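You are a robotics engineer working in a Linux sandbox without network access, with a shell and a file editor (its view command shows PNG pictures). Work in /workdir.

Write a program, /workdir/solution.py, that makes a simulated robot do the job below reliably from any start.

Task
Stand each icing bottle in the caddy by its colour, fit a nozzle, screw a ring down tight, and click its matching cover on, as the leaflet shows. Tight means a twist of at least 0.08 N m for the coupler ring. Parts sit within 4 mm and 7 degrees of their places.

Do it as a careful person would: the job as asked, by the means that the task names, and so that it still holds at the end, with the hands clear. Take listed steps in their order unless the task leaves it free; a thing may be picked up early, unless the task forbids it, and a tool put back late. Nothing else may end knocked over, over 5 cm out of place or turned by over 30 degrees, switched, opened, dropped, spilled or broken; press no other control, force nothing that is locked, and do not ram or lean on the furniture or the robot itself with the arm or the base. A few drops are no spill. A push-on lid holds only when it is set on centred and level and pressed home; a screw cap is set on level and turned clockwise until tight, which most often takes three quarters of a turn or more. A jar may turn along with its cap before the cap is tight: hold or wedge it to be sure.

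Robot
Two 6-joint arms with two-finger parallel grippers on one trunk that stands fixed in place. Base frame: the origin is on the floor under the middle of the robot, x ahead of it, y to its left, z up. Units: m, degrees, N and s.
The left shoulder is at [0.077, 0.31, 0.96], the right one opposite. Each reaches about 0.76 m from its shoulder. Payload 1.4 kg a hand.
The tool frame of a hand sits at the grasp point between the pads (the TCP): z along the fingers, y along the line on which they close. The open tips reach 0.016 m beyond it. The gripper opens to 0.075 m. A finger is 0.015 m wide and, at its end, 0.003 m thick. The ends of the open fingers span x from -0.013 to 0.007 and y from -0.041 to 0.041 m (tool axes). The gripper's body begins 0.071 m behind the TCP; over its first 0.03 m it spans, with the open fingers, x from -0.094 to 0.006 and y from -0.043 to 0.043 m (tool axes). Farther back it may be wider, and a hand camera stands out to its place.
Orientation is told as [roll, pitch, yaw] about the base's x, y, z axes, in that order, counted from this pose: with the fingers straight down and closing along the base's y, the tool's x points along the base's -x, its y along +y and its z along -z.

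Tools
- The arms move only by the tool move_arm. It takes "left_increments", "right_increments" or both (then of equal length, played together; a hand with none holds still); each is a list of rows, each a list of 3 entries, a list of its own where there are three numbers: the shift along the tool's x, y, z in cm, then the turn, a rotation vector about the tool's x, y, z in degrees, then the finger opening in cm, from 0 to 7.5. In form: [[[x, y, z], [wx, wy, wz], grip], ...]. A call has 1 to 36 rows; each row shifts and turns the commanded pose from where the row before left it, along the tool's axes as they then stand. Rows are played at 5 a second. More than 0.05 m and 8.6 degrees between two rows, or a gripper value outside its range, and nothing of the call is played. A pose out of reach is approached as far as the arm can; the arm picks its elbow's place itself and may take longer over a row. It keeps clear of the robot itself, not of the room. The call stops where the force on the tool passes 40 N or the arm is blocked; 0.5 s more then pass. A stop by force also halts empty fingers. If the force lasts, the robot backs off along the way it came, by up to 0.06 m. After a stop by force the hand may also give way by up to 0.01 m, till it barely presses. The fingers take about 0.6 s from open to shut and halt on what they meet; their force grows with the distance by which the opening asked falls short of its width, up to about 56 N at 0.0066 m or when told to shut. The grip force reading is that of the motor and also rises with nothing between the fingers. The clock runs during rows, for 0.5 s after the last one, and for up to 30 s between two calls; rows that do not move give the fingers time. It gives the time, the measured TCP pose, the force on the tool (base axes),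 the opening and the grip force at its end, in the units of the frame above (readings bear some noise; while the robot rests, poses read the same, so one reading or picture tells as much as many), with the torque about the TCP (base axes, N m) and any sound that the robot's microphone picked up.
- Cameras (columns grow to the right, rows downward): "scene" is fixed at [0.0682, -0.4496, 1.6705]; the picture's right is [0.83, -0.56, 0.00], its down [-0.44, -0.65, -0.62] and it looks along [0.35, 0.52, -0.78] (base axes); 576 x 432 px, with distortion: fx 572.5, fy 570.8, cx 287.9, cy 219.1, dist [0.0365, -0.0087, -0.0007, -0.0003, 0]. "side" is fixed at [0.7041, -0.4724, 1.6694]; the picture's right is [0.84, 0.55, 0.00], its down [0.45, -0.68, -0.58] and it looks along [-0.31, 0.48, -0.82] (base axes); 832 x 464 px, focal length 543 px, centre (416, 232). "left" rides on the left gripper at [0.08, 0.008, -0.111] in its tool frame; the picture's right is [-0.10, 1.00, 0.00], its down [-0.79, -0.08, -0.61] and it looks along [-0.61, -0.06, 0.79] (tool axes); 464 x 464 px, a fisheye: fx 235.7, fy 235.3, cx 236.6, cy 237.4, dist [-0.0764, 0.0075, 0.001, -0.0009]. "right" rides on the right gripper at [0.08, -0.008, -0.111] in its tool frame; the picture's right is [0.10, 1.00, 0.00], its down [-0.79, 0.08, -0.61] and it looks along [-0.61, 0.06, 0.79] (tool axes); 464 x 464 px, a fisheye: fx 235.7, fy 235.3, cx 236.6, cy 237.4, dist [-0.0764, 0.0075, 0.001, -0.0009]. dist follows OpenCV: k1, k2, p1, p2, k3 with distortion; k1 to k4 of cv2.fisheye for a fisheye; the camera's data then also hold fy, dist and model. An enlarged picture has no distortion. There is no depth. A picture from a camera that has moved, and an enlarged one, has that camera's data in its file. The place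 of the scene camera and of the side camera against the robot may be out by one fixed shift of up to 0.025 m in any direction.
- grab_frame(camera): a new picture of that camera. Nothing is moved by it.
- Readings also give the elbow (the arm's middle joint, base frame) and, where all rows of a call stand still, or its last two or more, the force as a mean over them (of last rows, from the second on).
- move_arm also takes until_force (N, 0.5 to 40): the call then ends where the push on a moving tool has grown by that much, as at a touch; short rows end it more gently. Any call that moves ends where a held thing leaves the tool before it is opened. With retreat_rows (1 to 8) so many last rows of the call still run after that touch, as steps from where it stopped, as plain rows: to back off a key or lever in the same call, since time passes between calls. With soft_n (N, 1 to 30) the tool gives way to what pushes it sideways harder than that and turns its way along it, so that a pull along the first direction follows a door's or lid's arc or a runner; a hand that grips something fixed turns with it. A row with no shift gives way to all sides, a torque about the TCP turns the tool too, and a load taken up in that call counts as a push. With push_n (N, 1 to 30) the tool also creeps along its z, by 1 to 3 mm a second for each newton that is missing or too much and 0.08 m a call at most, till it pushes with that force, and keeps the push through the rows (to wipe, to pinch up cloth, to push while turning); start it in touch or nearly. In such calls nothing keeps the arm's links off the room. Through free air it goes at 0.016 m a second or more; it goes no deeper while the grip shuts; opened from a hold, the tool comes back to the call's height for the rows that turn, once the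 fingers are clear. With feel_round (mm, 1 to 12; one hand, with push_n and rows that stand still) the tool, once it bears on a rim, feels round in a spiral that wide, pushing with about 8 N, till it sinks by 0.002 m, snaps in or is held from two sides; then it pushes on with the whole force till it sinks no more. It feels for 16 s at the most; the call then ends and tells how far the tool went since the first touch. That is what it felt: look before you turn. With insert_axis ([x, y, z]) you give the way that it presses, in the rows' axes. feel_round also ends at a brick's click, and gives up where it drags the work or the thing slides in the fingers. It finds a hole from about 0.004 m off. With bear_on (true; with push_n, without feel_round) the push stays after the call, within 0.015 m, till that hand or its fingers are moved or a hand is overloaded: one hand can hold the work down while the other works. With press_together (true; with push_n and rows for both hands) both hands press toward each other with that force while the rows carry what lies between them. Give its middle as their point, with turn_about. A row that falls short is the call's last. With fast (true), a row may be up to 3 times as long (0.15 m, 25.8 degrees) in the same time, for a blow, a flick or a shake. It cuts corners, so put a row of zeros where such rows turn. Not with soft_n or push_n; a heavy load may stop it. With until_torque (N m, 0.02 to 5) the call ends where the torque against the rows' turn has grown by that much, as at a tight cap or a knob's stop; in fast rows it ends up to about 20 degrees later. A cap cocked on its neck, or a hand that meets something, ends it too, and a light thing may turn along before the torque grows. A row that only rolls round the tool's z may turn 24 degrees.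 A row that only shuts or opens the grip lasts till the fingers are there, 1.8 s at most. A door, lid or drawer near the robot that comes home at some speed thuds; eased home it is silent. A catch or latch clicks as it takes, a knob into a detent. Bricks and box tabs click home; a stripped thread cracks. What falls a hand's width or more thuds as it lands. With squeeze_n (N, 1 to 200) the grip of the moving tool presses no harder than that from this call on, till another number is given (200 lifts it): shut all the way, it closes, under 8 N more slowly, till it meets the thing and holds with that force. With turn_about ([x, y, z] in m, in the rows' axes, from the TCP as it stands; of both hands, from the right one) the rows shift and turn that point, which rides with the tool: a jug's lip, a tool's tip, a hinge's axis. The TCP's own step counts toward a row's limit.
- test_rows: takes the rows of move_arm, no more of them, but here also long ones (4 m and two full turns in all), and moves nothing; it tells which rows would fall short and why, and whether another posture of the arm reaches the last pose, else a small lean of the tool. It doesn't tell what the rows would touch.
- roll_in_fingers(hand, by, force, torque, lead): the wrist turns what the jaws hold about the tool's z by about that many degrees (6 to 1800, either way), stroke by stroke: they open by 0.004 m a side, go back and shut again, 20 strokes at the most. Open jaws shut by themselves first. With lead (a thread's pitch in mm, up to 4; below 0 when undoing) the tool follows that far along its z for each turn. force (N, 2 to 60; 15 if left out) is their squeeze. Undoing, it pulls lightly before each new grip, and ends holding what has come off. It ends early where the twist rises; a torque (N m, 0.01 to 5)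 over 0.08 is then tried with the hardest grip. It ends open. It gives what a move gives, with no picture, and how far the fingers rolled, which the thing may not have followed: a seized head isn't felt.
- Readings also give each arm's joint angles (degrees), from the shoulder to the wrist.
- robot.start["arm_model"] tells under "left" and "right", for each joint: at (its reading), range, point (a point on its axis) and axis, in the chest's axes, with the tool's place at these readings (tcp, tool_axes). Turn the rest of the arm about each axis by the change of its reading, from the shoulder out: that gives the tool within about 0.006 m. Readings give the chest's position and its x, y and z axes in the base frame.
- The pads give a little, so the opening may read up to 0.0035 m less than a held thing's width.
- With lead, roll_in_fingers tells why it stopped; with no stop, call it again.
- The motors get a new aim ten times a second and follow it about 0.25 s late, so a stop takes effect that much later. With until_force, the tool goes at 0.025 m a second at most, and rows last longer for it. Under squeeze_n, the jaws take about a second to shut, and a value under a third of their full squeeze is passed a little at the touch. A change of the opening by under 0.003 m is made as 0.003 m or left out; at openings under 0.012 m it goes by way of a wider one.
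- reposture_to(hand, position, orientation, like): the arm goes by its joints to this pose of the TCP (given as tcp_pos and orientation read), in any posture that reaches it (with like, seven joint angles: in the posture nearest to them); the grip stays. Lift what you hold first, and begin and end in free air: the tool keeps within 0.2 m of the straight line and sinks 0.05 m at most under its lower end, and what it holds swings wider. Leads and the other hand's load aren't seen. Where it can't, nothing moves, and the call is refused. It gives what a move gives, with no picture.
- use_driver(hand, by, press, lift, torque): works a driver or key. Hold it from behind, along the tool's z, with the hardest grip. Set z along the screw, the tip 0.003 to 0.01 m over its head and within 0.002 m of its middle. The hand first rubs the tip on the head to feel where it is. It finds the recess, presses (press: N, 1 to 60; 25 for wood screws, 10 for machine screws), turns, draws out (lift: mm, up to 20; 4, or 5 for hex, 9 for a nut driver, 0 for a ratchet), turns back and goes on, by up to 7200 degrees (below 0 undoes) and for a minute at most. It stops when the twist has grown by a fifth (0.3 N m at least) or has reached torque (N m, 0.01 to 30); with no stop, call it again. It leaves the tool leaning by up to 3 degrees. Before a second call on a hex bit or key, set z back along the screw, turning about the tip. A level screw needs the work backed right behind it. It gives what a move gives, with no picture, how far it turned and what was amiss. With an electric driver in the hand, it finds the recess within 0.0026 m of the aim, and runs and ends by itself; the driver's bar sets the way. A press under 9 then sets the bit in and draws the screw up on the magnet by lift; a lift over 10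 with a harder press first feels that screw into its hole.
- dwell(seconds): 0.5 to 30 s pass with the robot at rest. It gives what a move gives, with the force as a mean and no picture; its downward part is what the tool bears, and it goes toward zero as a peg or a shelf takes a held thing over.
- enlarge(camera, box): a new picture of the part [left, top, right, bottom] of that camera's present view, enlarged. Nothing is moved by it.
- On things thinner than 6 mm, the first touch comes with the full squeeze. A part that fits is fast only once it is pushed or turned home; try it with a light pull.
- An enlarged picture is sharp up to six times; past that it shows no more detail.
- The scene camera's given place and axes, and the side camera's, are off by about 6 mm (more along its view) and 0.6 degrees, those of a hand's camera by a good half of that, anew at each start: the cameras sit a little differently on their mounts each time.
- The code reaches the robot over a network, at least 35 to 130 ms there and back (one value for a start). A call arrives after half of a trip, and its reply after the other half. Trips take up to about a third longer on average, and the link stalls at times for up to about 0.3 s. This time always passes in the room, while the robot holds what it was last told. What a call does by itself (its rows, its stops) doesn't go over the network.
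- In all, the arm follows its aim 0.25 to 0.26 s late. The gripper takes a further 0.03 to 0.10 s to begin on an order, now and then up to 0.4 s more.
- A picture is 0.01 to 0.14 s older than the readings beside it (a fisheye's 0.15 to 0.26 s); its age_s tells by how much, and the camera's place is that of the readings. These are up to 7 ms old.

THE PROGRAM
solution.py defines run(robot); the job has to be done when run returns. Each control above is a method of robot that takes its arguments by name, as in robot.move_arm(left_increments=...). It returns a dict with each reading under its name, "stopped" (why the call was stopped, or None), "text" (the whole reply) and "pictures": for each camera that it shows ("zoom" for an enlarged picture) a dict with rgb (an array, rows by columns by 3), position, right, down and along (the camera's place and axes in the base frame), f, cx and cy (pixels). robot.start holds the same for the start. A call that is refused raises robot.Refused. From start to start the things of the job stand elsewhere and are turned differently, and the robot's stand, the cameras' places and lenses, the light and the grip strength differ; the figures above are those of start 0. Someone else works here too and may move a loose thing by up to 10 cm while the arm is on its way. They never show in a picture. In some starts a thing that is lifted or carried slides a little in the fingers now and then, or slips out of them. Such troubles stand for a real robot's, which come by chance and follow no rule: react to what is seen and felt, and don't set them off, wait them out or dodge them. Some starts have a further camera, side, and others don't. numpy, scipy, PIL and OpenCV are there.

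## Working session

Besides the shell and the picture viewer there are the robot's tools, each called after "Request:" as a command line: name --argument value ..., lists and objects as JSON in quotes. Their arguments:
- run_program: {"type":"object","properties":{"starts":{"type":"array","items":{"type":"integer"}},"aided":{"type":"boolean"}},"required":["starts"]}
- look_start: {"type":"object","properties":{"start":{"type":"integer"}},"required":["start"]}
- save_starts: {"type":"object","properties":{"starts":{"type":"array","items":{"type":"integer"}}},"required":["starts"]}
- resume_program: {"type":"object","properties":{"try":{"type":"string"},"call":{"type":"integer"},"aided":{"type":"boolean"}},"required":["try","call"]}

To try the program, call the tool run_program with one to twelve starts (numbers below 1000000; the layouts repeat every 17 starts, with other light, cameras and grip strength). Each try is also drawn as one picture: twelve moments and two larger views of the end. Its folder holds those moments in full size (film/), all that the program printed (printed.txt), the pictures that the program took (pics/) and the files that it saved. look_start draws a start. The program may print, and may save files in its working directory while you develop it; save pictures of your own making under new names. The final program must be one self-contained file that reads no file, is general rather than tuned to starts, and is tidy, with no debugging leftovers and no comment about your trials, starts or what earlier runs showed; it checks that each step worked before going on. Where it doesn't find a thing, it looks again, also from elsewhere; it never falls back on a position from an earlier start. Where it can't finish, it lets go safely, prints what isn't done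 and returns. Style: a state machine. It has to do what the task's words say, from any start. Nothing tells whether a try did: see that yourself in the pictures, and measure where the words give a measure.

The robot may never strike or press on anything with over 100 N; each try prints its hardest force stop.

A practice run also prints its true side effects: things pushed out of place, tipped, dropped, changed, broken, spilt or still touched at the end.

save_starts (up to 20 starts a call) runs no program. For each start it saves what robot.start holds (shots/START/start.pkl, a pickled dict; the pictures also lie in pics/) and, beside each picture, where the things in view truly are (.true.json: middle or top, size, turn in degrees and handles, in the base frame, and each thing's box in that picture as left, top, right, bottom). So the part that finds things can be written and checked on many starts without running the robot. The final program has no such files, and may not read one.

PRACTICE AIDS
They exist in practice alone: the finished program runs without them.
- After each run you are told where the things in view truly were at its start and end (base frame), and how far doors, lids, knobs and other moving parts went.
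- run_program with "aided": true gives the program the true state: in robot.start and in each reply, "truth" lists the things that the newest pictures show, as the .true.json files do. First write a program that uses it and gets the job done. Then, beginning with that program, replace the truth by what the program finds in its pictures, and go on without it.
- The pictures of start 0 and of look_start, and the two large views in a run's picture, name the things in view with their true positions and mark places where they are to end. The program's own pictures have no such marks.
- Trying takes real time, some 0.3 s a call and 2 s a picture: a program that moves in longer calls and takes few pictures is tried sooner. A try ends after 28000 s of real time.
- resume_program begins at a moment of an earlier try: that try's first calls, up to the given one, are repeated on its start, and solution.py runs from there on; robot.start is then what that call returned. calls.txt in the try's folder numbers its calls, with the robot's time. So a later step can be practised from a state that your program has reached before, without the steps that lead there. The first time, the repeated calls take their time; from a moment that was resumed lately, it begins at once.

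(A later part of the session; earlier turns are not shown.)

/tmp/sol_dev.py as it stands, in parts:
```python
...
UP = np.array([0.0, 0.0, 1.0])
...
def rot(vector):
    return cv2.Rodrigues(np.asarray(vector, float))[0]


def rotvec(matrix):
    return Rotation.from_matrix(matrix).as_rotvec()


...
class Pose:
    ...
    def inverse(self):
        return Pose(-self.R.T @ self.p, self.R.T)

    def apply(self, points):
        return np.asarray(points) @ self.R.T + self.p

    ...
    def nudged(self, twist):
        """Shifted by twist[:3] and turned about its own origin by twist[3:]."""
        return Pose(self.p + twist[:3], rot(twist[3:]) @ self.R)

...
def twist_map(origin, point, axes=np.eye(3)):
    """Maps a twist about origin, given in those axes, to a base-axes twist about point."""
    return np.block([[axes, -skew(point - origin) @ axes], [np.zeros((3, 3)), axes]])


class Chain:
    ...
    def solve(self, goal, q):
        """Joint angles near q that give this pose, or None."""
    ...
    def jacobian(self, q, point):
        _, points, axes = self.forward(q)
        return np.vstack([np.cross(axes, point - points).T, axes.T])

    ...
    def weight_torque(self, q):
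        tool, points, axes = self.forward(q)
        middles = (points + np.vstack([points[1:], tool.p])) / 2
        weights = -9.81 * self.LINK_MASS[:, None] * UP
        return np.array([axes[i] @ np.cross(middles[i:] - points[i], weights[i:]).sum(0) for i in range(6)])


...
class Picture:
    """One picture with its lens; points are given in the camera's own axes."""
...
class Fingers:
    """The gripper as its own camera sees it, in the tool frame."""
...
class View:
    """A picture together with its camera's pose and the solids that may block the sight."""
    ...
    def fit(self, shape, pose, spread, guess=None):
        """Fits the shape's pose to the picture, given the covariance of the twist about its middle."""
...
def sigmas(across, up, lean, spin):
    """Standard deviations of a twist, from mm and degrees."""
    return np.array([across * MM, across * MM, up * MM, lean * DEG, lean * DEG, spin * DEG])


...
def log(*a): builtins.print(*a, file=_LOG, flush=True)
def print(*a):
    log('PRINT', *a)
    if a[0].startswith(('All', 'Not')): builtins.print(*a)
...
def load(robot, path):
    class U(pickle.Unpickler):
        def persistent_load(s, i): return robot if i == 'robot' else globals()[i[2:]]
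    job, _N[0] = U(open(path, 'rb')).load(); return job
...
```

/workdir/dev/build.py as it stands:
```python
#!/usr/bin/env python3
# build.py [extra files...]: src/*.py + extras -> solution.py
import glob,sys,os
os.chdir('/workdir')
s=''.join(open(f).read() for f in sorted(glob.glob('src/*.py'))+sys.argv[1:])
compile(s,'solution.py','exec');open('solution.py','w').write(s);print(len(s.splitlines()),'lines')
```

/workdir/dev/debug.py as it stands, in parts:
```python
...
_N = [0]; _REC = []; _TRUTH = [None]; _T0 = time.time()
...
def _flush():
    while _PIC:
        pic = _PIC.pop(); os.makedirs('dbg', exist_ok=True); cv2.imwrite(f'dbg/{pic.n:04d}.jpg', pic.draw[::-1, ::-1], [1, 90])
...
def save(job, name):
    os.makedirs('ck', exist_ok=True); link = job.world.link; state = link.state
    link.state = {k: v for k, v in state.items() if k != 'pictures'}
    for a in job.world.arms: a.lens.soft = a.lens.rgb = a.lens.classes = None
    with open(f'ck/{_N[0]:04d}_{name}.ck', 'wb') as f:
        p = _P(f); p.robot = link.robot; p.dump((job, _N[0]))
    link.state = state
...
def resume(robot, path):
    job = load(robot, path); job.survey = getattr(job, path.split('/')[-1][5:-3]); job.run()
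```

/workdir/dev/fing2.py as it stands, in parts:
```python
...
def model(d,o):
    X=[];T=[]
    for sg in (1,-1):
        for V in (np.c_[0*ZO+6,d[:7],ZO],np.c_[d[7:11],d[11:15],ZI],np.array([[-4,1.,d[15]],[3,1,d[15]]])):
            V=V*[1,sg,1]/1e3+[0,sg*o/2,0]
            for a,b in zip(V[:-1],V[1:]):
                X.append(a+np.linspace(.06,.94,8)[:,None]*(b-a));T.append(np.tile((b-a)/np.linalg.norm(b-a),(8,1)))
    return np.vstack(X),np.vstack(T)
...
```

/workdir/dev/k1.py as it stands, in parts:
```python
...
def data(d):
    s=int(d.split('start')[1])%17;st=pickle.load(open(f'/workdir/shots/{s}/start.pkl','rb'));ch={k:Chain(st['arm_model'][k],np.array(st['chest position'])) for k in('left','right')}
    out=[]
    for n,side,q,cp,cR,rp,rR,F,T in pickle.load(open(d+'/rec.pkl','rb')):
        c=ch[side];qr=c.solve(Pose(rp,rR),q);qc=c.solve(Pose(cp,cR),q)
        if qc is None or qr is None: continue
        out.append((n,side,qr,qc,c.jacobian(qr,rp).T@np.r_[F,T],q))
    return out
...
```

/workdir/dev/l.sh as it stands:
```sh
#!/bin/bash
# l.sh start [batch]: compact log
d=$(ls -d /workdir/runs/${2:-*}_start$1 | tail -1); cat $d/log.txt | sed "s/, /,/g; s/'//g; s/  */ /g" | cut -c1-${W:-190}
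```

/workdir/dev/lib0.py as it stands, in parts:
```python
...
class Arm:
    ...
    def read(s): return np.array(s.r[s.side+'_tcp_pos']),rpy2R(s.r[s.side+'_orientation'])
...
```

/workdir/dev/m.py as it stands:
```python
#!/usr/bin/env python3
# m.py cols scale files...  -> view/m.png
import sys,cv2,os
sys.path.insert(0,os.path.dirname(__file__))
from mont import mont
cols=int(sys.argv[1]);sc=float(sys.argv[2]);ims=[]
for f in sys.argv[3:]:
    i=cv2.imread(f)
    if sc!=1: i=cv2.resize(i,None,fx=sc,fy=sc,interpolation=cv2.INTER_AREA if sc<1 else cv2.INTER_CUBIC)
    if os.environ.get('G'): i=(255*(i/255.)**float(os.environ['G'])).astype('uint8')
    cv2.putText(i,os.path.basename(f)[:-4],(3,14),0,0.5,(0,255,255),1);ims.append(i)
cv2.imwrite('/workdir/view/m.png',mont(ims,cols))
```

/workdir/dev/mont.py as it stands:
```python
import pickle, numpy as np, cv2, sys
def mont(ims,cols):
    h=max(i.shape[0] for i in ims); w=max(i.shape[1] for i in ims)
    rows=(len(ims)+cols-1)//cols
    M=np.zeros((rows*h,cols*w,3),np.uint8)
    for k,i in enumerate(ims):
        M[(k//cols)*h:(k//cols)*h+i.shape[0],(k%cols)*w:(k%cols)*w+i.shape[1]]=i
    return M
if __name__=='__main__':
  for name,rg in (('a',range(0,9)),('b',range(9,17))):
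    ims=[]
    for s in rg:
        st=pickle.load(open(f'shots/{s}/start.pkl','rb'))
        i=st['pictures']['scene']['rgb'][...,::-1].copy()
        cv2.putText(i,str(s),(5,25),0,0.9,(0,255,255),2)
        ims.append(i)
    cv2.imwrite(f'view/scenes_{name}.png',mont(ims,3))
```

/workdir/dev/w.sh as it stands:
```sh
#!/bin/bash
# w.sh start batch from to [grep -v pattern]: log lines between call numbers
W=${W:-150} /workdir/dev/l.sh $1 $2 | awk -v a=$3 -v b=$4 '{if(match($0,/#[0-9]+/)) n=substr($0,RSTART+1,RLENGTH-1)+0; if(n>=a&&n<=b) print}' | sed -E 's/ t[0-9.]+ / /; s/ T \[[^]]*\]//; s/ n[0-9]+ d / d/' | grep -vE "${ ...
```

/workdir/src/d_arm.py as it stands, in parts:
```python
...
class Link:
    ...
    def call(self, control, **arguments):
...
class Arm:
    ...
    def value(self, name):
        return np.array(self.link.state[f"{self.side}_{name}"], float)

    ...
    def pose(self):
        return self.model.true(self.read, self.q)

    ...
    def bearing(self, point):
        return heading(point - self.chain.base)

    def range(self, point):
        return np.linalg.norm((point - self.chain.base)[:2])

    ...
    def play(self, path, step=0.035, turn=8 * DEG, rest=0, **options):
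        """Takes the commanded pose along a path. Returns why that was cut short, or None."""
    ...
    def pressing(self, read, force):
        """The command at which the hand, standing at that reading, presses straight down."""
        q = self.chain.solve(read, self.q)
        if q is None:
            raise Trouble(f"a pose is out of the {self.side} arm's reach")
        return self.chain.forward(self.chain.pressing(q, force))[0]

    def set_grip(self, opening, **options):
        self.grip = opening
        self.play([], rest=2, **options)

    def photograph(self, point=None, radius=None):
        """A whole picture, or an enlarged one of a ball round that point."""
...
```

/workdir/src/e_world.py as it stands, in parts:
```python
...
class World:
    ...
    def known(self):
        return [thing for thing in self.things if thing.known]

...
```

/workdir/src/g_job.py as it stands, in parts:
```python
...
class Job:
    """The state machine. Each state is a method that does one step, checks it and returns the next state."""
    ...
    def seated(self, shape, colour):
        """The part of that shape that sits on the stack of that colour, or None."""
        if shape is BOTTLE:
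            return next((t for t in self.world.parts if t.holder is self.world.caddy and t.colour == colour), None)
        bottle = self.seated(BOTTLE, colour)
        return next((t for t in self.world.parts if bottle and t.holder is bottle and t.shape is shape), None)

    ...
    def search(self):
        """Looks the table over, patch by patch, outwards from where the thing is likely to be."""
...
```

View /workdir/view/m.png

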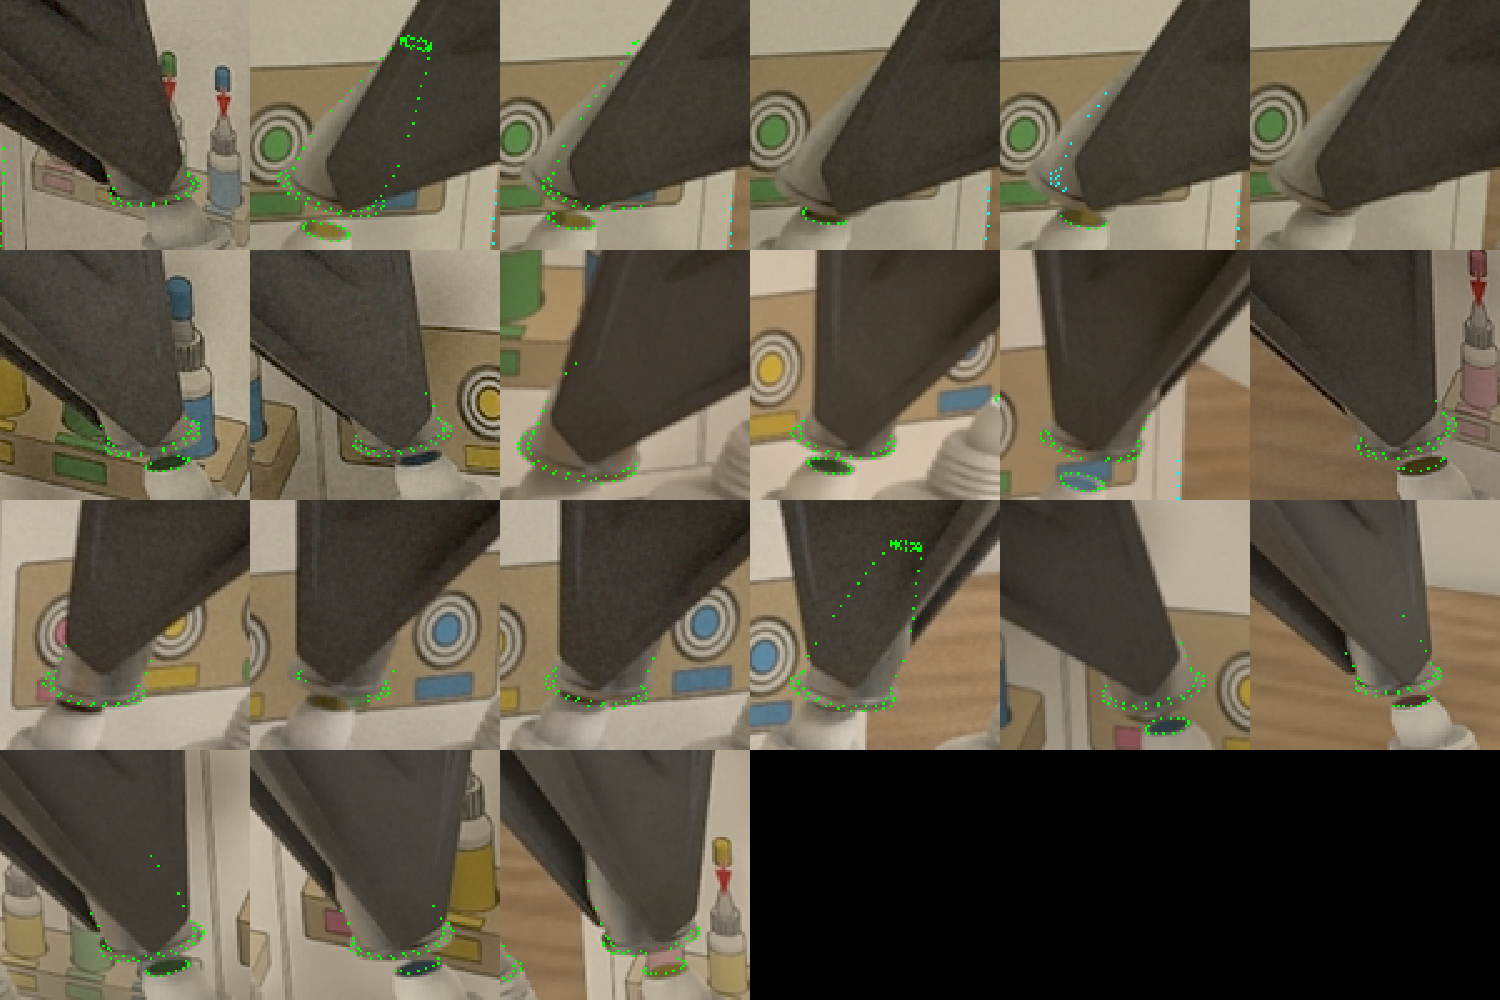

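```bash
cd /workdir; cat > dev/pr.py <<'EOF'
import sys,re,glob,pickle,numpy as np
from scipy.spatial.transform import Rotation as Ro
for b in sys.argv[1:]:
  for d in sorted(glob.glob(f'/workdir/runs/{b}_start*')):
    try: rec={r[0]:r for r in pickle.load(open(d+'/rec.pkl','rb'))}
    except Exception: rec={}
    L=open(d+'/log.txt').read().split('\n'); tilt=''
    for i,l in enumerate(L):
        if l.startswith('== lower'): tilt=re.search(r"'tilt', ([-\d.]+)",l).group(1)
        if l.startswith('== press'):
            rows=[]
            for m in L[i+1:]:
                if m.startswith('=='): break
                if m.startswith('#'):
                    n=int(m[1:].split()[0]); F=eval(re.search(r"F (\[[^]]*\])",m).group(1))
                    rows.append((n,F,'snap' in m,'stopped' in m))
            n0=rows[0][0]-1
            out=[]
            for n,F,s,st in rows:
                if n in rec and n0 in rec:
                    r0,r=rec[n0],rec[n]
                    w=Ro.from_matrix(r0[6].T@r[6]).as_rotvec()*57.3
                    out.append((F[2],w[1],s,st))
                else: out.append((F[2],0,s,st))
            k=[j for j,o in enumerate(out) if o[2]]
            j=k[0] if k else len(out)-2
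            print(d[-7:],l.split("'")[3][:4],'tilt',tilt,'#%d'%n0,'F',[o[0] for o in out[max(j-2,0):j+1]],'pitch %.1f'%out[j][1],'SNAP' if k else 'none','late' if k and k[0]==len(out)-1 else '', 'STOP' if any(o[3] for o in out) else '')
EOF
python3 dev/pr.py 020 021 022; dev/w.sh 109 022 1215 1300 'see' | cut -c1-220
```

```text
_start1 pink tilt 31.3 #840 F [23.9, 23.6, 26.9] pitch -2.9 SNAP  
_start1 blue tilt 24.4 #887 F [14.7] pitch -0.0 SNAP  
start13 pink tilt 16.0 #510 F [15.5] pitch -0.3 SNAP  
start13 blue tilt 16.4 #546 F [13.2, 20.2] pitch 0.5 SNAP  
_start6 blue tilt 31.4 #688 F [10.4, 14.7] pitch -0.2 SNAP  
tart104 gree tilt 38.1 #1440 F [9.6, 13.1, 14.5] pitch 0.1 SNAP  
tart104 blue tilt 31.6 #1484 F [23.8, 24.2, 26.1] pitch 1.5 SNAP  
tart104 pink tilt 16.1 #1565 F [8.6, 13.3, 18.4] pitch 0.4 SNAP  
tart105 pink tilt 37.4 #1003 F [17.1, 19.7, 21.6] pitch -0.1 SNAP  
tart105 yell tilt 37.8 #1050 F [8.2, 12.1] pitch 0.0 SNAP  
tart105 gree tilt 26.7 #1092 F [19.1, 22.0, 21.7] pitch 0.7 SNAP  
tart105 blue tilt 23.9 #1141 F [11.1, 13.2] pitch 0.1 SNAP  
tart106 pink tilt 32.1 #1028 F [18.4, 19.9, 23.5] pitch 0.8 SNAP  
tart106 yell tilt 43.0 #1074 F [11.7, 14.5, 18.5] pitch -0.6 SNAP  
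tart106 gree tilt 23.6 #1119 F [11.8, 15.7, 21.2] pitch 0.5 SNAP  
tart106 blue tilt 16.6 #1163 F [22.8, 23.9, 27.4] pitch 1.8 SNAP  
tart107 pink tilt 31.4 #1012 F [24.3, 24.2, 29.2] pitch 1.4 SNAP  
tart107 yell tilt 16.5 #1065 F [23.5, 24.3, 25.8] pitch 0.9 SNAP  
tart107 gree tilt 42.5 #1112 F [20.1, 19.3, 22.3] pitch 0.3 SNAP  
tart107 blue tilt 25.0 #1161 F [11.3, 13.9, 16.7] pitch 0.3 SNAP  
tart108 yell tilt 44.7 #1184 F [8.3, 10.1, 16.3] pitch 0.0 SNAP  
tart108 gree tilt 42.2 #1229 F [5.7, 10.8, 13.5] pitch -0.6 SNAP  
tart108 blue tilt 35.3 #1273 F [23.1, 22.9, 26.5] pitch 0.9 SNAP  
tart108 pink tilt 42.1 #1364 F [26.2, 25.9, 29.4] pitch -0.3 none  
tart108 pink tilt 41.1 #1396 F [31.7, 34.6, -1.3] pitch -0.8 SNAP late 
tart109 pink tilt 37.3 #1170 F [20.4, 20.8, 22.2] pitch -0.4 SNAP  
tart109 yell tilt 37.9 #1224 F [28.6, 32.6, -1.1] pitch 1.1 SNAP late 
tart109 yell tilt 39.8 #1277 F [34.4, 34.1, 11.1] pitch -3.7 none  STOP
tart109 gree tilt 24.3 #1523 F [25.3, 25.4, 27.9] pitch -0.1 SNAP  
tart109 blue tilt 16.4 #1574 F [12.3, 14.8, 17.4] pitch 0.0 SNAP  
tart110 pink tilt 32.0 #998 F [9.6, 12.8] pitch -0.3 SNAP  
tart110 yell tilt 24.9 #1043 F [11.9, 15.3, 19.6] pitch -0.0 SNAP  
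tart110 gree tilt 16.2 #1087 F [7.1, 14.6, 15.1] pitch 0.2 SNAP  
tart110 blue tilt 16.9 #1131 F [22.0, 22.8, 24.8] pitch 0.7 SNAP  
tart111 pink tilt 42.1 #1160 F [15.9, 19.0, 20.7] pitch -0.2 SNAP  
tart111 yell tilt 31.3 #1207 F [10.1, 14.5] pitch 0.0 SNAP  
tart111 gree tilt 32.0 #1251 F [15.1, 16.8, 22.0] pitch 0.6 SNAP  
tart111 blue tilt 26.7 #1296 F [13.0, 17.3] pitch 0.3 SNAP  
tart113 pink tilt 36.9 #1083 F [15.2, 15.4, 21.3] pitch 0.1 SNAP  
tart113 yell tilt 24.3 #1129 F [25.5, 24.7, 27.3] pitch 1.2 SNAP  
tart113 gree tilt 31.6 #1180 F [7.6, 11.2, 17.6] pitch 0.3 SNAP  
tart113 blue tilt 24.2 #1225 F [14.8, 19.9, 22.4] pitch 1.5 SNAP  
tart114 pink tilt 31.6 #986 F [22.6, 22.4, 26.7] pitch 1.6 SNAP  
tart114 yell tilt 24.1 #1035 F [22.9, 23.8, 24.5] pitch 1.0 SNAP  
tart114 gree tilt 16.6 #1084 F [22.8, 22.6, 26.8] pitch 0.7 SNAP  
tart114 blue tilt 16.3 #1131 F [22.6, 24.2, 24.8] pitch 0.9 SNAP  
tart116 pink tilt 37.2 #1073 F [9.7, 11.9] pitch -0.6 SNAP  
tart116 yell tilt 31.5 #1119 F [22.0, 21.7, 24.7] pitch 0.6 SNAP  
tart116 gree tilt 24.8 #1239 F [26.1, 26.6, 27.6] pitch 1.5 SNAP  
tart116 blue tilt 16.3 #1290 F [21.6, 22.3, 24.3] pitch 1.1 SNAP  
#1215 l n1 [472.3,87.6,872.5] F [4.0,-3.1,-1.0] o 16.3 22.4 lag [-0.9,0.1,-2.5]
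#1216 l n1 [472.5,87.5,873.8] F [1.5,-0.4,-3.5] o 16.3 22.5 lag [-0.8,0.1,-1.3]
#1217 l n1 [472.6,87.4,873.4] F [0.8,-0.1,-0.9] o 16.3 22.4 lag [-0.6,0.1,1.3]
#1218 l n1 [473.1,87.2,872.4] F [2.2,-1.2,1.7] o 16.3 22.8 lag [-0.2,-0.2,3.5]
#1219 l n1 [473.4,86.4,868.6] F [-0.6,0.5,2.0] o 16.3 22.1 lag [0.1,-1.1,2.7]
#1220 l n1 [473.9,87.0,865.9] F [-0.1,1.3,2.1] o 16.3 22.9 lag [0.6,-0.4,2.9]
#1221 l n1 [473.9,87.1,863.3] F [-0.1,-0.2,2.4] o 16.3 21.8 lag [0.5,-0.2,3.3]
#1222 l n1 [477.0,86.1,863.4] F [-2.4,0.5,3.9] o 16.3 23.0 lag [3.3,-1.1,6.6]
#1223 l n1 [482.1,83.6,863.3] F [-5.2,2.5,5.0] o 16.3 22.0 lag [8.0,-3.4,9.9]
#1224 l n2 [483.2,83.6,865.4] F [2.3,-1.5,-0.7] o 16.3 22.7 lag [1.0,0.0,2.2]
== press real2485 (cover,yellow) yellow cover 
#1225 l n6 [481.5,84.0,862.4] F [0.0,-0.2,6.3] o 16.3 22.7 lag [10.9,-5.7,13.7]
#1226 l n4 [480.8,83.7,860.6] F [0.1,-0.5,10.0] o 16.3 21.7 lag [17.0,-9.6,20.1]
#1227 l n4 [480.4,82.1,858.3] F [-3.8,2.2,12.3] o 16.1 22.7 lag [23.6,-15.1,25.6]
#1228 l n4 [480.5,83.6,856.9] F [-1.8,-0.1,18.0] o 16.1 22.4 lag [31.1,-17.5,31.7]
#1229 l n4 [479.6,83.6,855.0] F [-2.3,1.6,21.0] o 16.1 22.3 lag [37.6,-21.3,37.0]
#1230 l n2 {squeeze_n: np.float64(29.0)} [480.0,83.0,855.5] F [-3.4,1.8,20.0] o 16.1 28.9 lag [38.1,-21.9,37.5]
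#1231 l n4 [478.4,84.1,851.6] F [-3.6,0.5,21.7] o 16.1 28.8 lag [44.2,-25.0,40.2]
#1232 l n2 {squeeze_n: np.float64(29.7)} [478.3,84.2,851.5] F [-4.3,1.2,22.0] o 16.1 28.9 lag [44.2,-24.9,40.2]
#1233 l n4 [475.3,84.3,847.9] F [-1.0,1.3,23.7] o 16.1 29.2 lag [49.1,-29.1,42.9]
#1234 l n2 {squeeze_n: np.float64(31.7)} [475.3,84.3,847.9] F [-1.1,0.8,23.6] o 16.1 29.0 lag [49.1,-29.1,42.9]
#1235 l n4 [475.0,85.5,846.5] F [-0.5,-0.6,28.7] o 16.1 28.7 lag [56.7,-32.1,47.7]
#1236 l n2 {squeeze_n: np.float64(36.7)} [474.5,84.3,846.7] F [-3.7,1.7,28.6] o 16.1 35.2 lag [56.2,-33.4,47.9]
#1237 l n4 [474.3,85.3,845.3] F [-7.1,3.0,32.6] o 16.1 34.9 lag [64.0,-36.5,52.3]
#1238 l n17 [479.9,84.4,862.7] F [-6.6,3.5,-1.1] o 16.1 34.7 [heard: snap] lag [-1.8,0.9,-0.6]
PRINT press: the yellow cover does not click
== recover real2531 (cover,yellow) yellow cover 
#1239 l n1 [478.9,85.0,862.8] F [-4.1,3.7,-1.9] o 16.1 34.9 lag [-0.9,0.6,0.0]
== carry real2532 (cover,yellow) yellow cover 
#1240 r n8 [248.3,-462.3,957.9] F [-3.5,4.4,-2.2] o 15.4 0.0 lag [-1.7,-2.2,-2.1]
#1241 l n5 [471.0,88.7,911.8] F [1.1,-1.4,-2.9] o 16.1 35.7 lag [-2.2,1.5,-0.1]
#1243 r n9 [249.3,-273.5,939.1] F [3.0,0.1,1.6] o 15.4 0.1 lag [-0.6,-0.0,-0.8]
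== lower real2543 (cover,yellow) yellow cover (left,tilt,39.0,yaw,-27.3,2.0) 
#1244 l n4 [473.1,89.4,885.4] F [0.6,-0.2,1.5] o 16.1 34.6 lag [-0.5,1.6,-0.5]
== recover real2548 (cover,yellow) yellow cover 
#1247 l n1 [472.8,89.0,886.0] F [-1.4,-0.5,-0.4] o 16.1 35.2 lag [0.2,-0.6,0.3]
== carry real2549 (cover,yellow) yellow cover 
#1248 r n8 [249.9,-460.6,961.0] F [-1.3,0.3,-0.8] o 15.4 0.1 lag [-0.2,-0.5,1.0]
#1249 l n5 [474.9,87.5,913.4] F [-4.4,2.4,-1.5] o 16.1 34.8 lag [1.4,-0.4,1.7]
#1251 r n9 [249.9,-271.8,941.7] F [3.5,0.4,1.2] o 15.4 0.1 lag [-0.0,1.4,1.8]
== lower real2558 (cover,yellow) yellow cover (left,tilt,37.5,yaw,-27.2,2.0) 
#1252 l n4 [474.9,87.8,885.9] F [-3.2,1.9,-0.9] o 16.1 35.1 lag [0.2,0.4,-0.0]
== recover real2563 (cover,yellow) yellow cover 
#1255 l n1 [475.0,88.3,886.7] F [-1.6,0.3,0.5] o 16.1 35.0 lag [0.2,-0.3,0.4]
== carry real2565 (cover,yellow) yellow cover 
#1256 r n8 [246.4,-461.5,960.4] F [-3.5,2.3,-2.4] o 15.4 0.0 lag [-3.5,-1.4,0.4]
#1257 l n5 [472.7,87.3,908.7] F [0.1,0.7,-2.1] o 16.1 34.7 lag [-0.5,-0.5,-3.3]
#1259 r n9 [250.8,-272.8,941.8] F [2.8,0.4,1.4] o 15.4 0.1 lag [0.8,0.5,1.8]
== lower real2573 (cover,yellow) yellow cover (left,tilt,39.8,yaw,-27.2,2.0) 
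#1260 l n4 [472.9,88.7,886.9] F [-0.1,0.5,1.0] o 16.1 34.9 lag [0.6,0.4,0.9]
#1263 l n1 [473.9,87.3,885.9] F [0.9,-1.2,-0.8] o 16.1 35.1 lag [1.7,-1.0,2.3]
#1264 l n1 [472.7,87.9,881.8] F [-4.6,2.5,-0.8] o 16.1 34.7 lag [0.9,-0.7,1.0]
#1265 l n1 [472.5,88.1,879.1] F [0.2,-0.1,2.3] o 16.1 34.9 lag [0.9,-0.5,1.2]
#1268 l n1 [472.0,86.6,875.5] F [-1.1,1.4,0.4] o 16.1 34.2 lag [-0.6,-1.6,0.6]
#1269 l n1 [473.3,86.4,874.9] F [-0.3,0.2,-1.8] o 16.1 35.0 lag [0.6,-1.8,0.0]
#1270 l n1 [472.9,86.8,873.6] F [2.9,-2.1,-0.1] o 16.1 34.4 lag [0.3,-1.4,-1.3]
#1271 l n1 [473.3,87.1,875.1] F [0.0,-0.7,-3.4] o 16.1 34.6 lag [0.6,-1.2,0.2]
#1272 l n1 [472.7,87.4,873.1] F [4.6,-2.7,-0.6] o 16.1 35.4 lag [0.1,-0.9,1.2]
#1273 l n1 [472.9,88.3,870.8] F [-1.9,2.0,0.0] o 16.1 34.2 lag [0.2,0.1,2.0]
#1274 l n1 [472.6,87.7,868.0] F [0.8,-0.4,2.0] o 16.1 34.9 lag [-0.0,-0.4,2.1]
#1275 l n1 [472.3,87.6,865.3] F [-0.2,0.2,1.1] o 16.1 34.6 lag [-0.3,-0.7,2.4]
#1276 l n1 [472.2,87.8,863.2] F [0.3,-0.3,1.1] o 16.1 34.4 lag [-0.5,-0.4,3.3]
#1277 l n1 [473.1,87.5,860.8] F [0.8,-0.4,2.8] o 16.1 34.6 lag [0.3,-0.6,4.1]
== press real2604 (cover,yellow) yellow cover 
#1278 l n6 [473.8,87.6,859.0] F [-2.0,0.9,11.5] o 16.1 35.2 lag [12.2,-6.5,16.1]
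#1279 l n4 [474.0,86.8,857.6] F [-5.1,3.0,14.4] o 16.1 35.3 lag [19.2,-11.0,22.3]
#1280 l n4 [474.2,86.6,856.5] F [-4.8,2.5,16.7] o 16.1 35.0 lag [26.4,-14.9,28.6]
#1281 l n4 [474.0,86.2,855.3] F [-4.3,1.5,20.4] o 16.1 35.2 lag [33.4,-19.1,34.4]
#1282 l n2 {squeeze_n: np.float64(28.4)} [473.9,85.5,855.2] F [-3.3,2.7,21.3] o 16.1 29.3 lag [33.2,-19.9,34.4]
#1283 l n4 [470.8,86.9,851.8] F [-3.0,1.4,22.5] o 16.1 29.9 lag [37.4,-22.4,37.7]
#1284 l n2 {squeeze_n: np.float64(30.5)} [470.8,86.9,851.8] F [-3.9,1.1,21.2] o 16.1 29.7 lag [37.4,-22.4,37.7]
#1285 l n4 [469.2,87.2,847.3] F [-1.6,0.0,23.1] o 16.1 30.1 lag [43.4,-26.3,39.4]
#1286 l n2 {squeeze_n: np.float64(31.1)} [469.1,87.1,847.3] F [-1.2,0.7,23.8] o 16.1 30.4 lag [43.3,-26.3,39.4]
#1287 l n4 [468.4,87.4,846.6] F [-4.3,0.3,25.7] o 16.1 30.2 lag [50.2,-29.9,44.9]
#1288 l n2 {squeeze_n: np.float64(33.7)} [468.5,87.5,846.6] F [-3.3,2.1,25.3] o 16.1 30.0 lag [50.3,-29.8,44.9]
#1289 l n4 [468.3,87.2,845.1] F [-1.9,-0.7,31.6] o 16.1 29.7 lag [57.8,-34.1,49.2]
#1290 l n2 {squeeze_n: np.float64(39.6)} [468.3,86.8,845.2] F [-2.9,1.1,29.8] o 16.1 34.4 lag [57.7,-34.6,49.4]
#1291 l n4 [467.9,86.8,844.0] F [-3.5,-0.6,34.4] o 16.1 34.3 lag [65.1,-38.8,53.6]
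#1292 l n2 {squeeze_n: np.float64(42.4)} [467.9,86.6,844.0] F [-4.1,-0.1,34.1] o 16.1 35.0 lag [65.1,-38.9,53.6]
#1293 l n4 [484.1,78.2,858.6] F [-5.1,3.8,11.1] o 16.1 34.1 stopped in row 4 (left hand): the force on the tool passed its
#1294 l n3 [476.0,82.9,858.4] F [-1.7,2.2,5.2] o 16.1 34.2 [stops so far: 1,the hardest at 40 N] lag [2.7,-5.2,2.1]
PRINT press: the yellow cover does not click
== recover real2653 (cover,yellow) yellow cover 
#1295 l n1 [476.4,81.5,858.4] F [-3.3,1.9,6.5] o 16.1 34.6 [stops so far: 1,the hardest at 40 N] lag [0.4,-1.4,0.1]
== carry real2654 (cover,yellow) yellow cover (SPOT,[380.0,0.0,740.0])
#1296 r n8 [249.9,-463.1,960.4] F [-2.2,2.8,-2.5] o 15.4 0.0 [stops so far: 1,the hardest at 40 N] lag [-0.1,-3.1,0.6]
#1297 l n10 [365.0,8.5,896.8] F [4.2,-4.8,-1.2] o 15.9 33.8 [stops so far: 1,the hardest at 40 N] lag [-12.6,6.0,-16.7]
== lower real2664 (cover,yellow) yellow cover (left,tilt,39.4,yaw,-43.1,2.0) (SPOT,[380.0,0.0,740.0])
#1299 l n12 [374.9,0.2,762.5] F [0.8,-0.3,3.3] o 16.1 34.6 [stops so far: 1,the hardest at 40 N] lag [-4.9,-0.7,0.9]
== recover real2670 (cover,yellow) yellow cover (SPOT,[380.0,0.0,740.0])
```

```bash
cd /workdir; ls runs/022_start108/ck | tail -22 | tr '\n' ' '; cat dev/rp.py; cat > dev/x1.py <<'EOF'
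def press(self):
    arm, link = self.arm, self.world.link
    rest = arm.command; data = []
    def shot(tag):
        r = arm.read
        a = arm.link.call("grab_frame", camera=arm.side)
        p = self.spotter.photograph(self.part.pose.p - UP * .03, .075); _flush()
        data.append((tag, _N[0], arm.q.copy(), arm.read.p, arm.read.R, arm.command.p, arm.command.R, arm.value('force'), link.heard))
        log('SHOT', tag, _N[0], link.heard)
    save(self, 'press'); shot(0)
    for asked in (6, 12, 18, 22, 26, 30, 34):
        if asked == 22: arm.set_grip(0, squeeze_n=36)
        arm.play([arm.pressing(rest, asked)], step=0.004, rest=1); shot(asked)
    for asked in (30, 26, 22, 18, 12, 6, 0):
        arm.play([arm.pressing(rest, asked)], step=0.004, rest=1); shot(asked)
    pickle.dump(data, open('x1.pkl', 'wb'))
Job.press = press
def run(robot): resume(robot, '/workdir/runs/022_start108/ck/1347_lower.ck')
EOF
python3 dev/build.py dev/debug.py dev/x1.py
```

```text
1310_lower.ck 1323_choose.ck 1347_lower.ck 1376_recover.ck 1381_lower.ck 1412_recover.ck 1417_lower.ck 1420_recover.ck 1425_lower.ck 1428_recover.ck 1433_lower.ck 1436_recover.ck 1441_lower.ck 1444_recover.ck 1449_lower.ck 1452_recover.ck 1457_lower.ck 1460_recover.ck 1462_choose.ck 1462_search.ck 1622_choose.ck 1622_search.ck # offline vision replay: for n,job,arm,pic in replay(run, ck_number, upto)
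import sys,os,glob,json,pickle,re,subprocess,importlib.util,numpy as np,cv2
os.environ['LOGTO']=os.environ.get('LOGTO','/tmp/rp.log');os.environ['CK']='0'
src=''.join(open(f).read() for f in sorted(glob.glob('/workdir/src/*.py'))+['/workdir/dev/debug.py'])
open('/tmp/sol_dev.py','w').write(src);sys.path.insert(0,'/tmp');import sol_dev as S
_M={}
def pic_data(run,n):
    if run not in _M:
        a=sorted(int(x[:4]) for x in os.listdir(run+'/dbg'));b=sorted((x for x in os.listdir(run+'/pics') if x.endswith('.json') and 'true' not in x and not x.startswith('000')),key=lambda x:int(x.split('_')[0]))
        _M[run]=dict(zip(a,b))
    if n not in _M[run]: return None
    f=[run+'/pics/'+_M[run][n]]
    d=json.load(open(f[0]));d['rgb']=cv2.imread(f[0][:-4]+'png')[...,::-1].copy();return d
_C={}
def replay(run,n0,upto,state=None):
    run=glob.glob(f'/workdir/runs/{run}')[0]
    if run not in _C:
        op={int(m[1]):float(m[2])/1e3 for m in re.finditer(r'^#(\d+) .* o ([\d.]+) ',open(run+'/log.txt').read(),re.M)}
        _C[run]=({r[0]:r for r in pickle.load(open(run+'/rec.pkl','rb'))},op)
    rec,op=_C[run]
    job=S.load(object(),glob.glob(f'{run}/ck/{n0:04d}_{state or "*"}.ck')[0]);w=job.world
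    for n in range(n0+1,upto+1):
        if n in rec:
            r=rec[n];a=getattr(w,r[1]);a.model.moved(r[2]-a.q);a.q=r[2];a.read=S.Pose(r[5],r[6]);w.link.state[r[1]+'_opening']=op.get(n,a.opening)
            continue
        d=pic_data(run,n)
        if d is None: continue
        p=S.Picture(d);a=min(w.arms,key=lambda a:np.linalg.norm(a.camera.p-p.given.p));a.read=p.given@a.model.mount.inverse()
        p.n=n;p.draw=(255*(p.rgb[...,::-1]/255.)**.7).astype(np.uint8).copy()
        yield n,job,a,p
def cks(run,state):
    return [int(os.path.basename(f)[:4]) for f in sorted(glob.glob(f'/workdir/runs/{run}/ck/*_{state}.ck'))]
2080 lines
```

Request:
resume_program --try "022_start108" --call 1347 --aided true

```text
start 108: the program ran to its end; ended at 1791 s after 59 calls; force stops 0; side effects: ib cover is still touched; picture: runs/023_start108/film.png
truly, at the start (base frame, m): bottle caddy middle [0.612, -0.049, 0.754], turned -85.0 degrees; pink icing bottle middle [0.445, 0.134, 0.787], turned -55.0 degrees; piping nozzle middle [0.413, -0.244, 0.76], turned -92.0 degrees; yellow icing bottle middle [0.515, 0.173, 0.787], turned 25.0 degrees; piping nozzle middle [0.464, -0.247, 0.76], turned -92.0 degrees; green icing bottle middle [0.419, -0.029, 0.787], turned -94.0 degrees; piping nozzle middle [0.515, -0.249, 0.76], turned -92.0 degrees; blue icing bottle middle [0.623, 0.228, 0.787], turned -109.0 degrees; piping nozzle middle [0.566, -0.251, 0.76], turned -92.0 degrees; coupler ring middle [0.411, -0.294, 0.752], turned -92.0 degrees; pink nozzle cover middle [0.511, -0.348, 0.754], turned -92.0 degrees; coupler ring middle [0.462, -0.296, 0.752], turned -92.0 degrees; yellow nozzle cover middle [0.409, -0.344, 0.754], turned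 -92.0 degrees; coupler ring middle [0.513, -0.299, 0.752], turned -92.0 degrees; green nozzle cover middle [0.562, -0.351, 0.754], turned -92.0 degrees; coupler ring middle [0.564, -0.301, 0.752], turned -92.0 degrees
truly, at the end (base frame, m): bottle caddy middle [0.634, -0.041, 0.754], turned -85.0 degrees; pink icing bottle middle [0.625, 0.058, 0.795], turned -91.0 degrees; piping nozzle middle [0.641, -0.141, 0.848], turned -99.0 degrees; yellow icing bottle middle [0.631, -0.006, 0.795], turned -24.0 degrees; piping nozzle middle [0.635, -0.075, 0.848], turned -119.0 degrees; green icing bottle middle [0.635, -0.075, 0.795], turned -155.0 degrees; piping nozzle middle [0.63, -0.007, 0.848], turned -102.0 degrees; blue icing bottle middle [0.641, -0.141, 0.795], turned 174.0 degrees; piping nozzle middle [0.626, 0.058, 0.848], turned -61.0 degrees; coupler ring middle [0.625, 0.058, 0.83], turned 107.0 degrees; pink nozzle cover middle [0.627, 0.059, 0.863], turned -32.0 degrees; coupler ring middle [0.641, -0.141, 0.83], turned 81.0 degrees; yellow nozzle cover middle [0.63, -0.007, 0.863], turned -57.0 degrees; coupler ring middle [0.635, -0.075, 0.83], turned 63.0 degrees; green nozzle cover middle [0.635, -0.075, 0.863], turned -65.0 degrees; coupler ring middle [0.631, -0.006, 0.83], turned 100.0 degrees
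```

```bash
cd /workdir; dev/w.sh 108 023 1358 1420 'see' | cut -c1-200; ls runs/023_start108/pics | tail -12;  ls runs/023_start108/dbg
```

```text
#1358 l n1 [631.0,59.4,873.2] F [0.4,-0.5,2.3] o 16.0 25.9 lag [0.2,-0.8,1.7]
#1359 l n1 [629.8,59.7,869.7] F [2.1,-1.0,2.5] o 16.0 26.2 lag [-1.0,-0.5,1.2]
#1360 l n1 [631.0,59.5,867.3] F [-0.5,0.0,3.1] o 16.0 26.3 lag [0.2,-0.7,1.7]
#1361 l n1 [631.4,60.1,864.2] F [2.5,-1.1,1.4] o 16.0 26.0 lag [0.6,-0.2,1.6]
SHOT 0 1363 
#1364 l n7 [635.4,58.6,862.4] F [4.5,-2.4,9.6] o 16.0 25.8 lag [15.7,-6.4,16.3]
SHOT 6 1366 
#1367 l n7 [635.1,58.2,859.2] F [-5.5,2.5,13.7] o 16.0 26.1 lag [27.0,-11.8,28.9]
SHOT 12 1369 
#1370 l n6 [636.4,57.3,855.6] F [-5.0,1.5,20.0] o 16.0 25.8 lag [40.6,-17.9,40.2]
SHOT 18 1372 
#1373 l n2 {squeeze_n: 36} [635.3,57.2,854.4] F [-1.4,0.7,20.0] o 16.0 31.4 lag [39.5,-18.0,39.0]
#1374 l n5 [635.5,57.2,851.6] F [-1.6,-1.0,23.7] o 16.0 31.6 lag [48.1,-21.6,45.6]
SHOT 22 1376 
#1377 l n5 [634.5,57.8,845.6] F [0.1,-0.5,24.9] o 16.0 31.6 lag [55.8,-24.8,48.8]
SHOT 26 1379 
#1380 l n5 [634.4,57.3,843.8] F [-1.4,-0.4,28.4] o 16.0 31.6 lag [64.5,-29.0,55.6]
SHOT 30 1382 
#1383 l n5 [636.7,56.4,842.0] F [0.7,-1.4,32.2] o 16.0 31.9 lag [75.7,-33.7,62.0]
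SHOT 34 1385 
#1386 l n5 [637.5,56.0,843.9] F [1.7,-1.1,26.8] o 16.0 31.5 lag [67.6,-30.3,55.6]
SHOT 30 1388 
#1389 l n5 [638.4,55.4,846.9] F [-4.4,1.1,22.4] o 16.0 31.7 lag [59.7,-27.2,50.0]
SHOT 26 1391 
#1392 l n5 [638.8,54.9,852.7] F [-0.1,-0.4,19.9] o 16.0 31.6 lag [51.4,-23.9,46.6]
SHOT 22 1394 
#1395 l n5 [638.9,55.2,855.9] F [-3.8,1.5,16.5] o 16.0 31.9 lag [43.1,-20.0,40.3]
SHOT 18 1397 
#1398 l n6 [636.3,57.0,858.1] F [-6.3,3.0,11.1] o 16.0 31.1 lag [28.3,-13.1,27.8]
SHOT 12 1400 
#1401 l n7 [634.2,58.0,860.8] F [-7.4,3.1,5.0] o 16.0 31.3 lag [14.5,-7.1,14.8]
SHOT 6 1403 
#1404 l n7 [633.5,59.3,863.1] F [6.6,-3.5,0.3] o 16.0 32.1 lag [2.7,-1.1,0.4]
SHOT 0 1406 
1468_left.json
1468_left.png
1469_zoom.json
1469_zoom.png
1472_left.json
1472_left.png
1473_zoom.json
1473_zoom.png
1475_left.json
1475_left.png
1476_zoom.json
1476_zoom.png
1349.jpg
1350.jpg
1354.jpg
1355.jpg
1363.jpg
1366.jpg
1369.jpg
1372.jpg
1376.jpg
1379.jpg
1382.jpg
1385.jpg
1388.jpg
1391.jpg
1394.jpg
1397.jpg
1400.jpg
1403.jpg
1406.jpg
```

```bash
cd /workdir; python3 dev/m.py 4 0.75 runs/023_start108/dbg/{1363,1366,1369,1372,1379,1385,1394,1406}.jpg; ls runs/023_start108/pics | head -50 | tr '\n' ' '
```

```text
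1418_zoom.json 1418_zoom.png 1419_zoom.json 1419_zoom.png 1423_zoom.json 1423_zoom.png 1424_zoom.json 1424_zoom.png 1431_left.json 1431_left.png 1432_zoom.json 1432_zoom.png 1434_left.json 1434_left.png 1435_zoom.json 1435_zoom.png 1437_left.json 1437_left.png 1438_zoom.json 1438_zoom.png 1440_left.json 1440_left.png 1441_zoom.json 1441_zoom.png 1444_left.json 1444_left.png 1445_zoom.json 1445_zoom.png 1447_left.json 1447_left.png 1448_zoom.json 1448_zoom.png 1450_left.json 1450_left.png 1451_zoom.json 1451_zoom.png 1453_left.json 1453_left.png 1454_zoom.json 1454_zoom.png 1456_left.json 1456_left.png 1457_zoom.json 1457_zoom.png 1459_left.json 1459_left.png 1460_zoom.json 1460_zoom.png 1462_left.json 1462_left.png 
```

View /workdir/view/m.png

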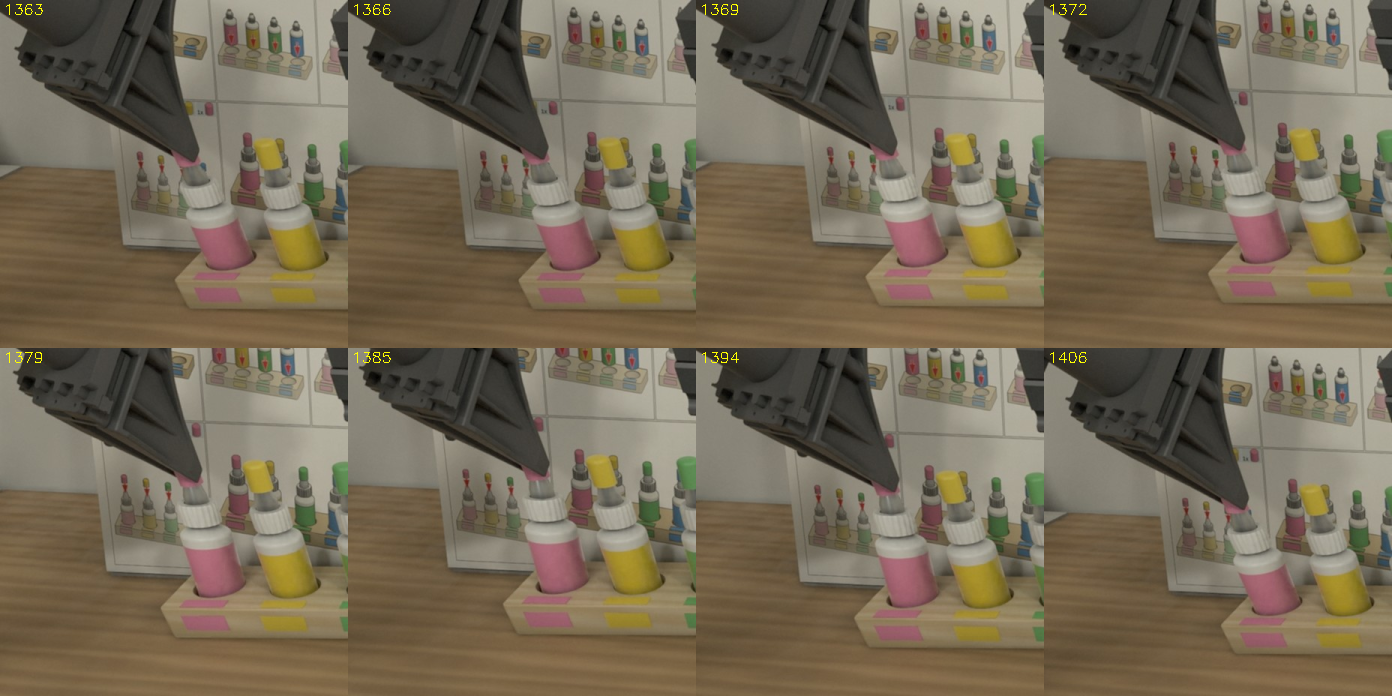

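```bash
cd /workdir/dev; cat > fx.py <<'EOF'
from rp import *
run='/workdir/runs/023_start108'
data=pickle.load(open(run+'/x1.pkl','rb'))
job=S.load(object(),glob.glob(run+'/ck/*_press.ck')[0]);w=job.world;arm=job.arm
lefts=sorted(glob.glob(run+'/pics/*_left.json'));zooms=sorted(glob.glob(run+'/pics/*_zoom.json'))[-len(data):]
def pic(f):
    d=json.load(open(f));d['rgb']=cv2.imread(f[:-4]+'png')[...,::-1].copy();return S.Picture(d)
np.set_printoptions(precision=1,suppress=True,linewidth=200)
pink=job.seated(S.BOTTLE,0); cam=None; bp=pink.pose; prev=np.zeros(6)
stat=[t for t in w.known() if t.shape in (S.CADDY,S.LEAFLET) or (t.shape is S.BOTTLE and t is not pink)]
q0=data[0][2]
for (tag,n,q,rp,rR,cp,cR,F,heard),fl,fz in zip(data,lefts,zooms):
    p=pic(fl); arm.q=q; arm.read=p.given@arm.model.mount.inverse()
    nom=arm.camera
    cam=nom if cam is None else cam
    for it in range(4):
        A=np.zeros((6,6));b=np.zeros(6);qs=[]
        for t in stat:
            v=S.View(p,cam,[(S.Fingers(.016),cam@arm.model.mount.inverse())]+[(o.shape,o.pose) for o in w.known() if o is not t and not o.in_hand])
            f=v.fit(t.shape,t.pose,np.diag(S.sigmas(4,4,1,1)**2) if it<2 else np.diag(S.sigmas(1,1,.4,.4)**2))
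            if f and f.quality>.5:
                H=-S.twist_map(cam.p,t.middle);A+=H.T@f.info@H;b+=H.T@f.evidence;qs.append(f.quality)
        cam=cam.nudged(np.linalg.solve(A+np.diag(1/S.sigmas(10,10,3,3)**2),b))
    tool=cam@(arm.pose.inverse()@nom).inverse()
    pin=tool.apply(S.PINCH);d=np.r_[pin-arm.pose.apply(S.PINCH),S.rotvec(tool.R@arm.pose.R.T)]
    J=arm.chain.jacobian(q,arm.pose.apply(S.PINCH)); dq=np.linalg.solve(J,d)
    z=pic(fz); sp=job.spotter
    v=S.View(z,sp.camera,[]); f=v.fit(S.BOTTLE,pink.pose,np.diag(S.sigmas(6,2,6,0.01)**2),guess=bp); f=v.fit(S.BOTTLE,pink.pose,np.diag(S.sigmas(6,2,6,0.01)**2),guess=f.pose); bp=f.pose
    Y=S.rot(-arm.bearing(pin)*S.UP)
    print(tag,F[2],'pinch',Y@(pin-job.part.pose.apply(S.UP*.0115)*0-arm.chain.base*[1,1,0])*1e3,'d',Y@d[:3]*1e3,Y@d[3:]*57.3,'dq',dq*57.3,'tau',J[2]*F[2],'bottle lean',Y@bp.axis*57.3, np.mean(qs).round(2))
print(arm.chain.weight_torque(q0))
EOF
python3 fx.py
```

```text
Traceback (most recent call last):
  File "/workdir/dev/fx.py", line 28, in <module>
    v=S.View(z,sp.camera,[]); f=v.fit(S.BOTTLE,pink.pose,np.diag(S.sigmas(6,2,6,0.01)**2),guess=bp); f=v.fit(S.BOTTLE,pink.pose,np.diag(S.sigmas(6,2,6,0.01)**2),guess=f.pose); bp=f.pose
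                                ~~~~~^^^^^^^^^^^^^^^^^^^^^^^^^^^^^^^^^^^^^^^^^^^^^^^^^^^^^^^^^^^^^^
TypeError: _fitted() got an unexpected keyword argument 'guess'
```

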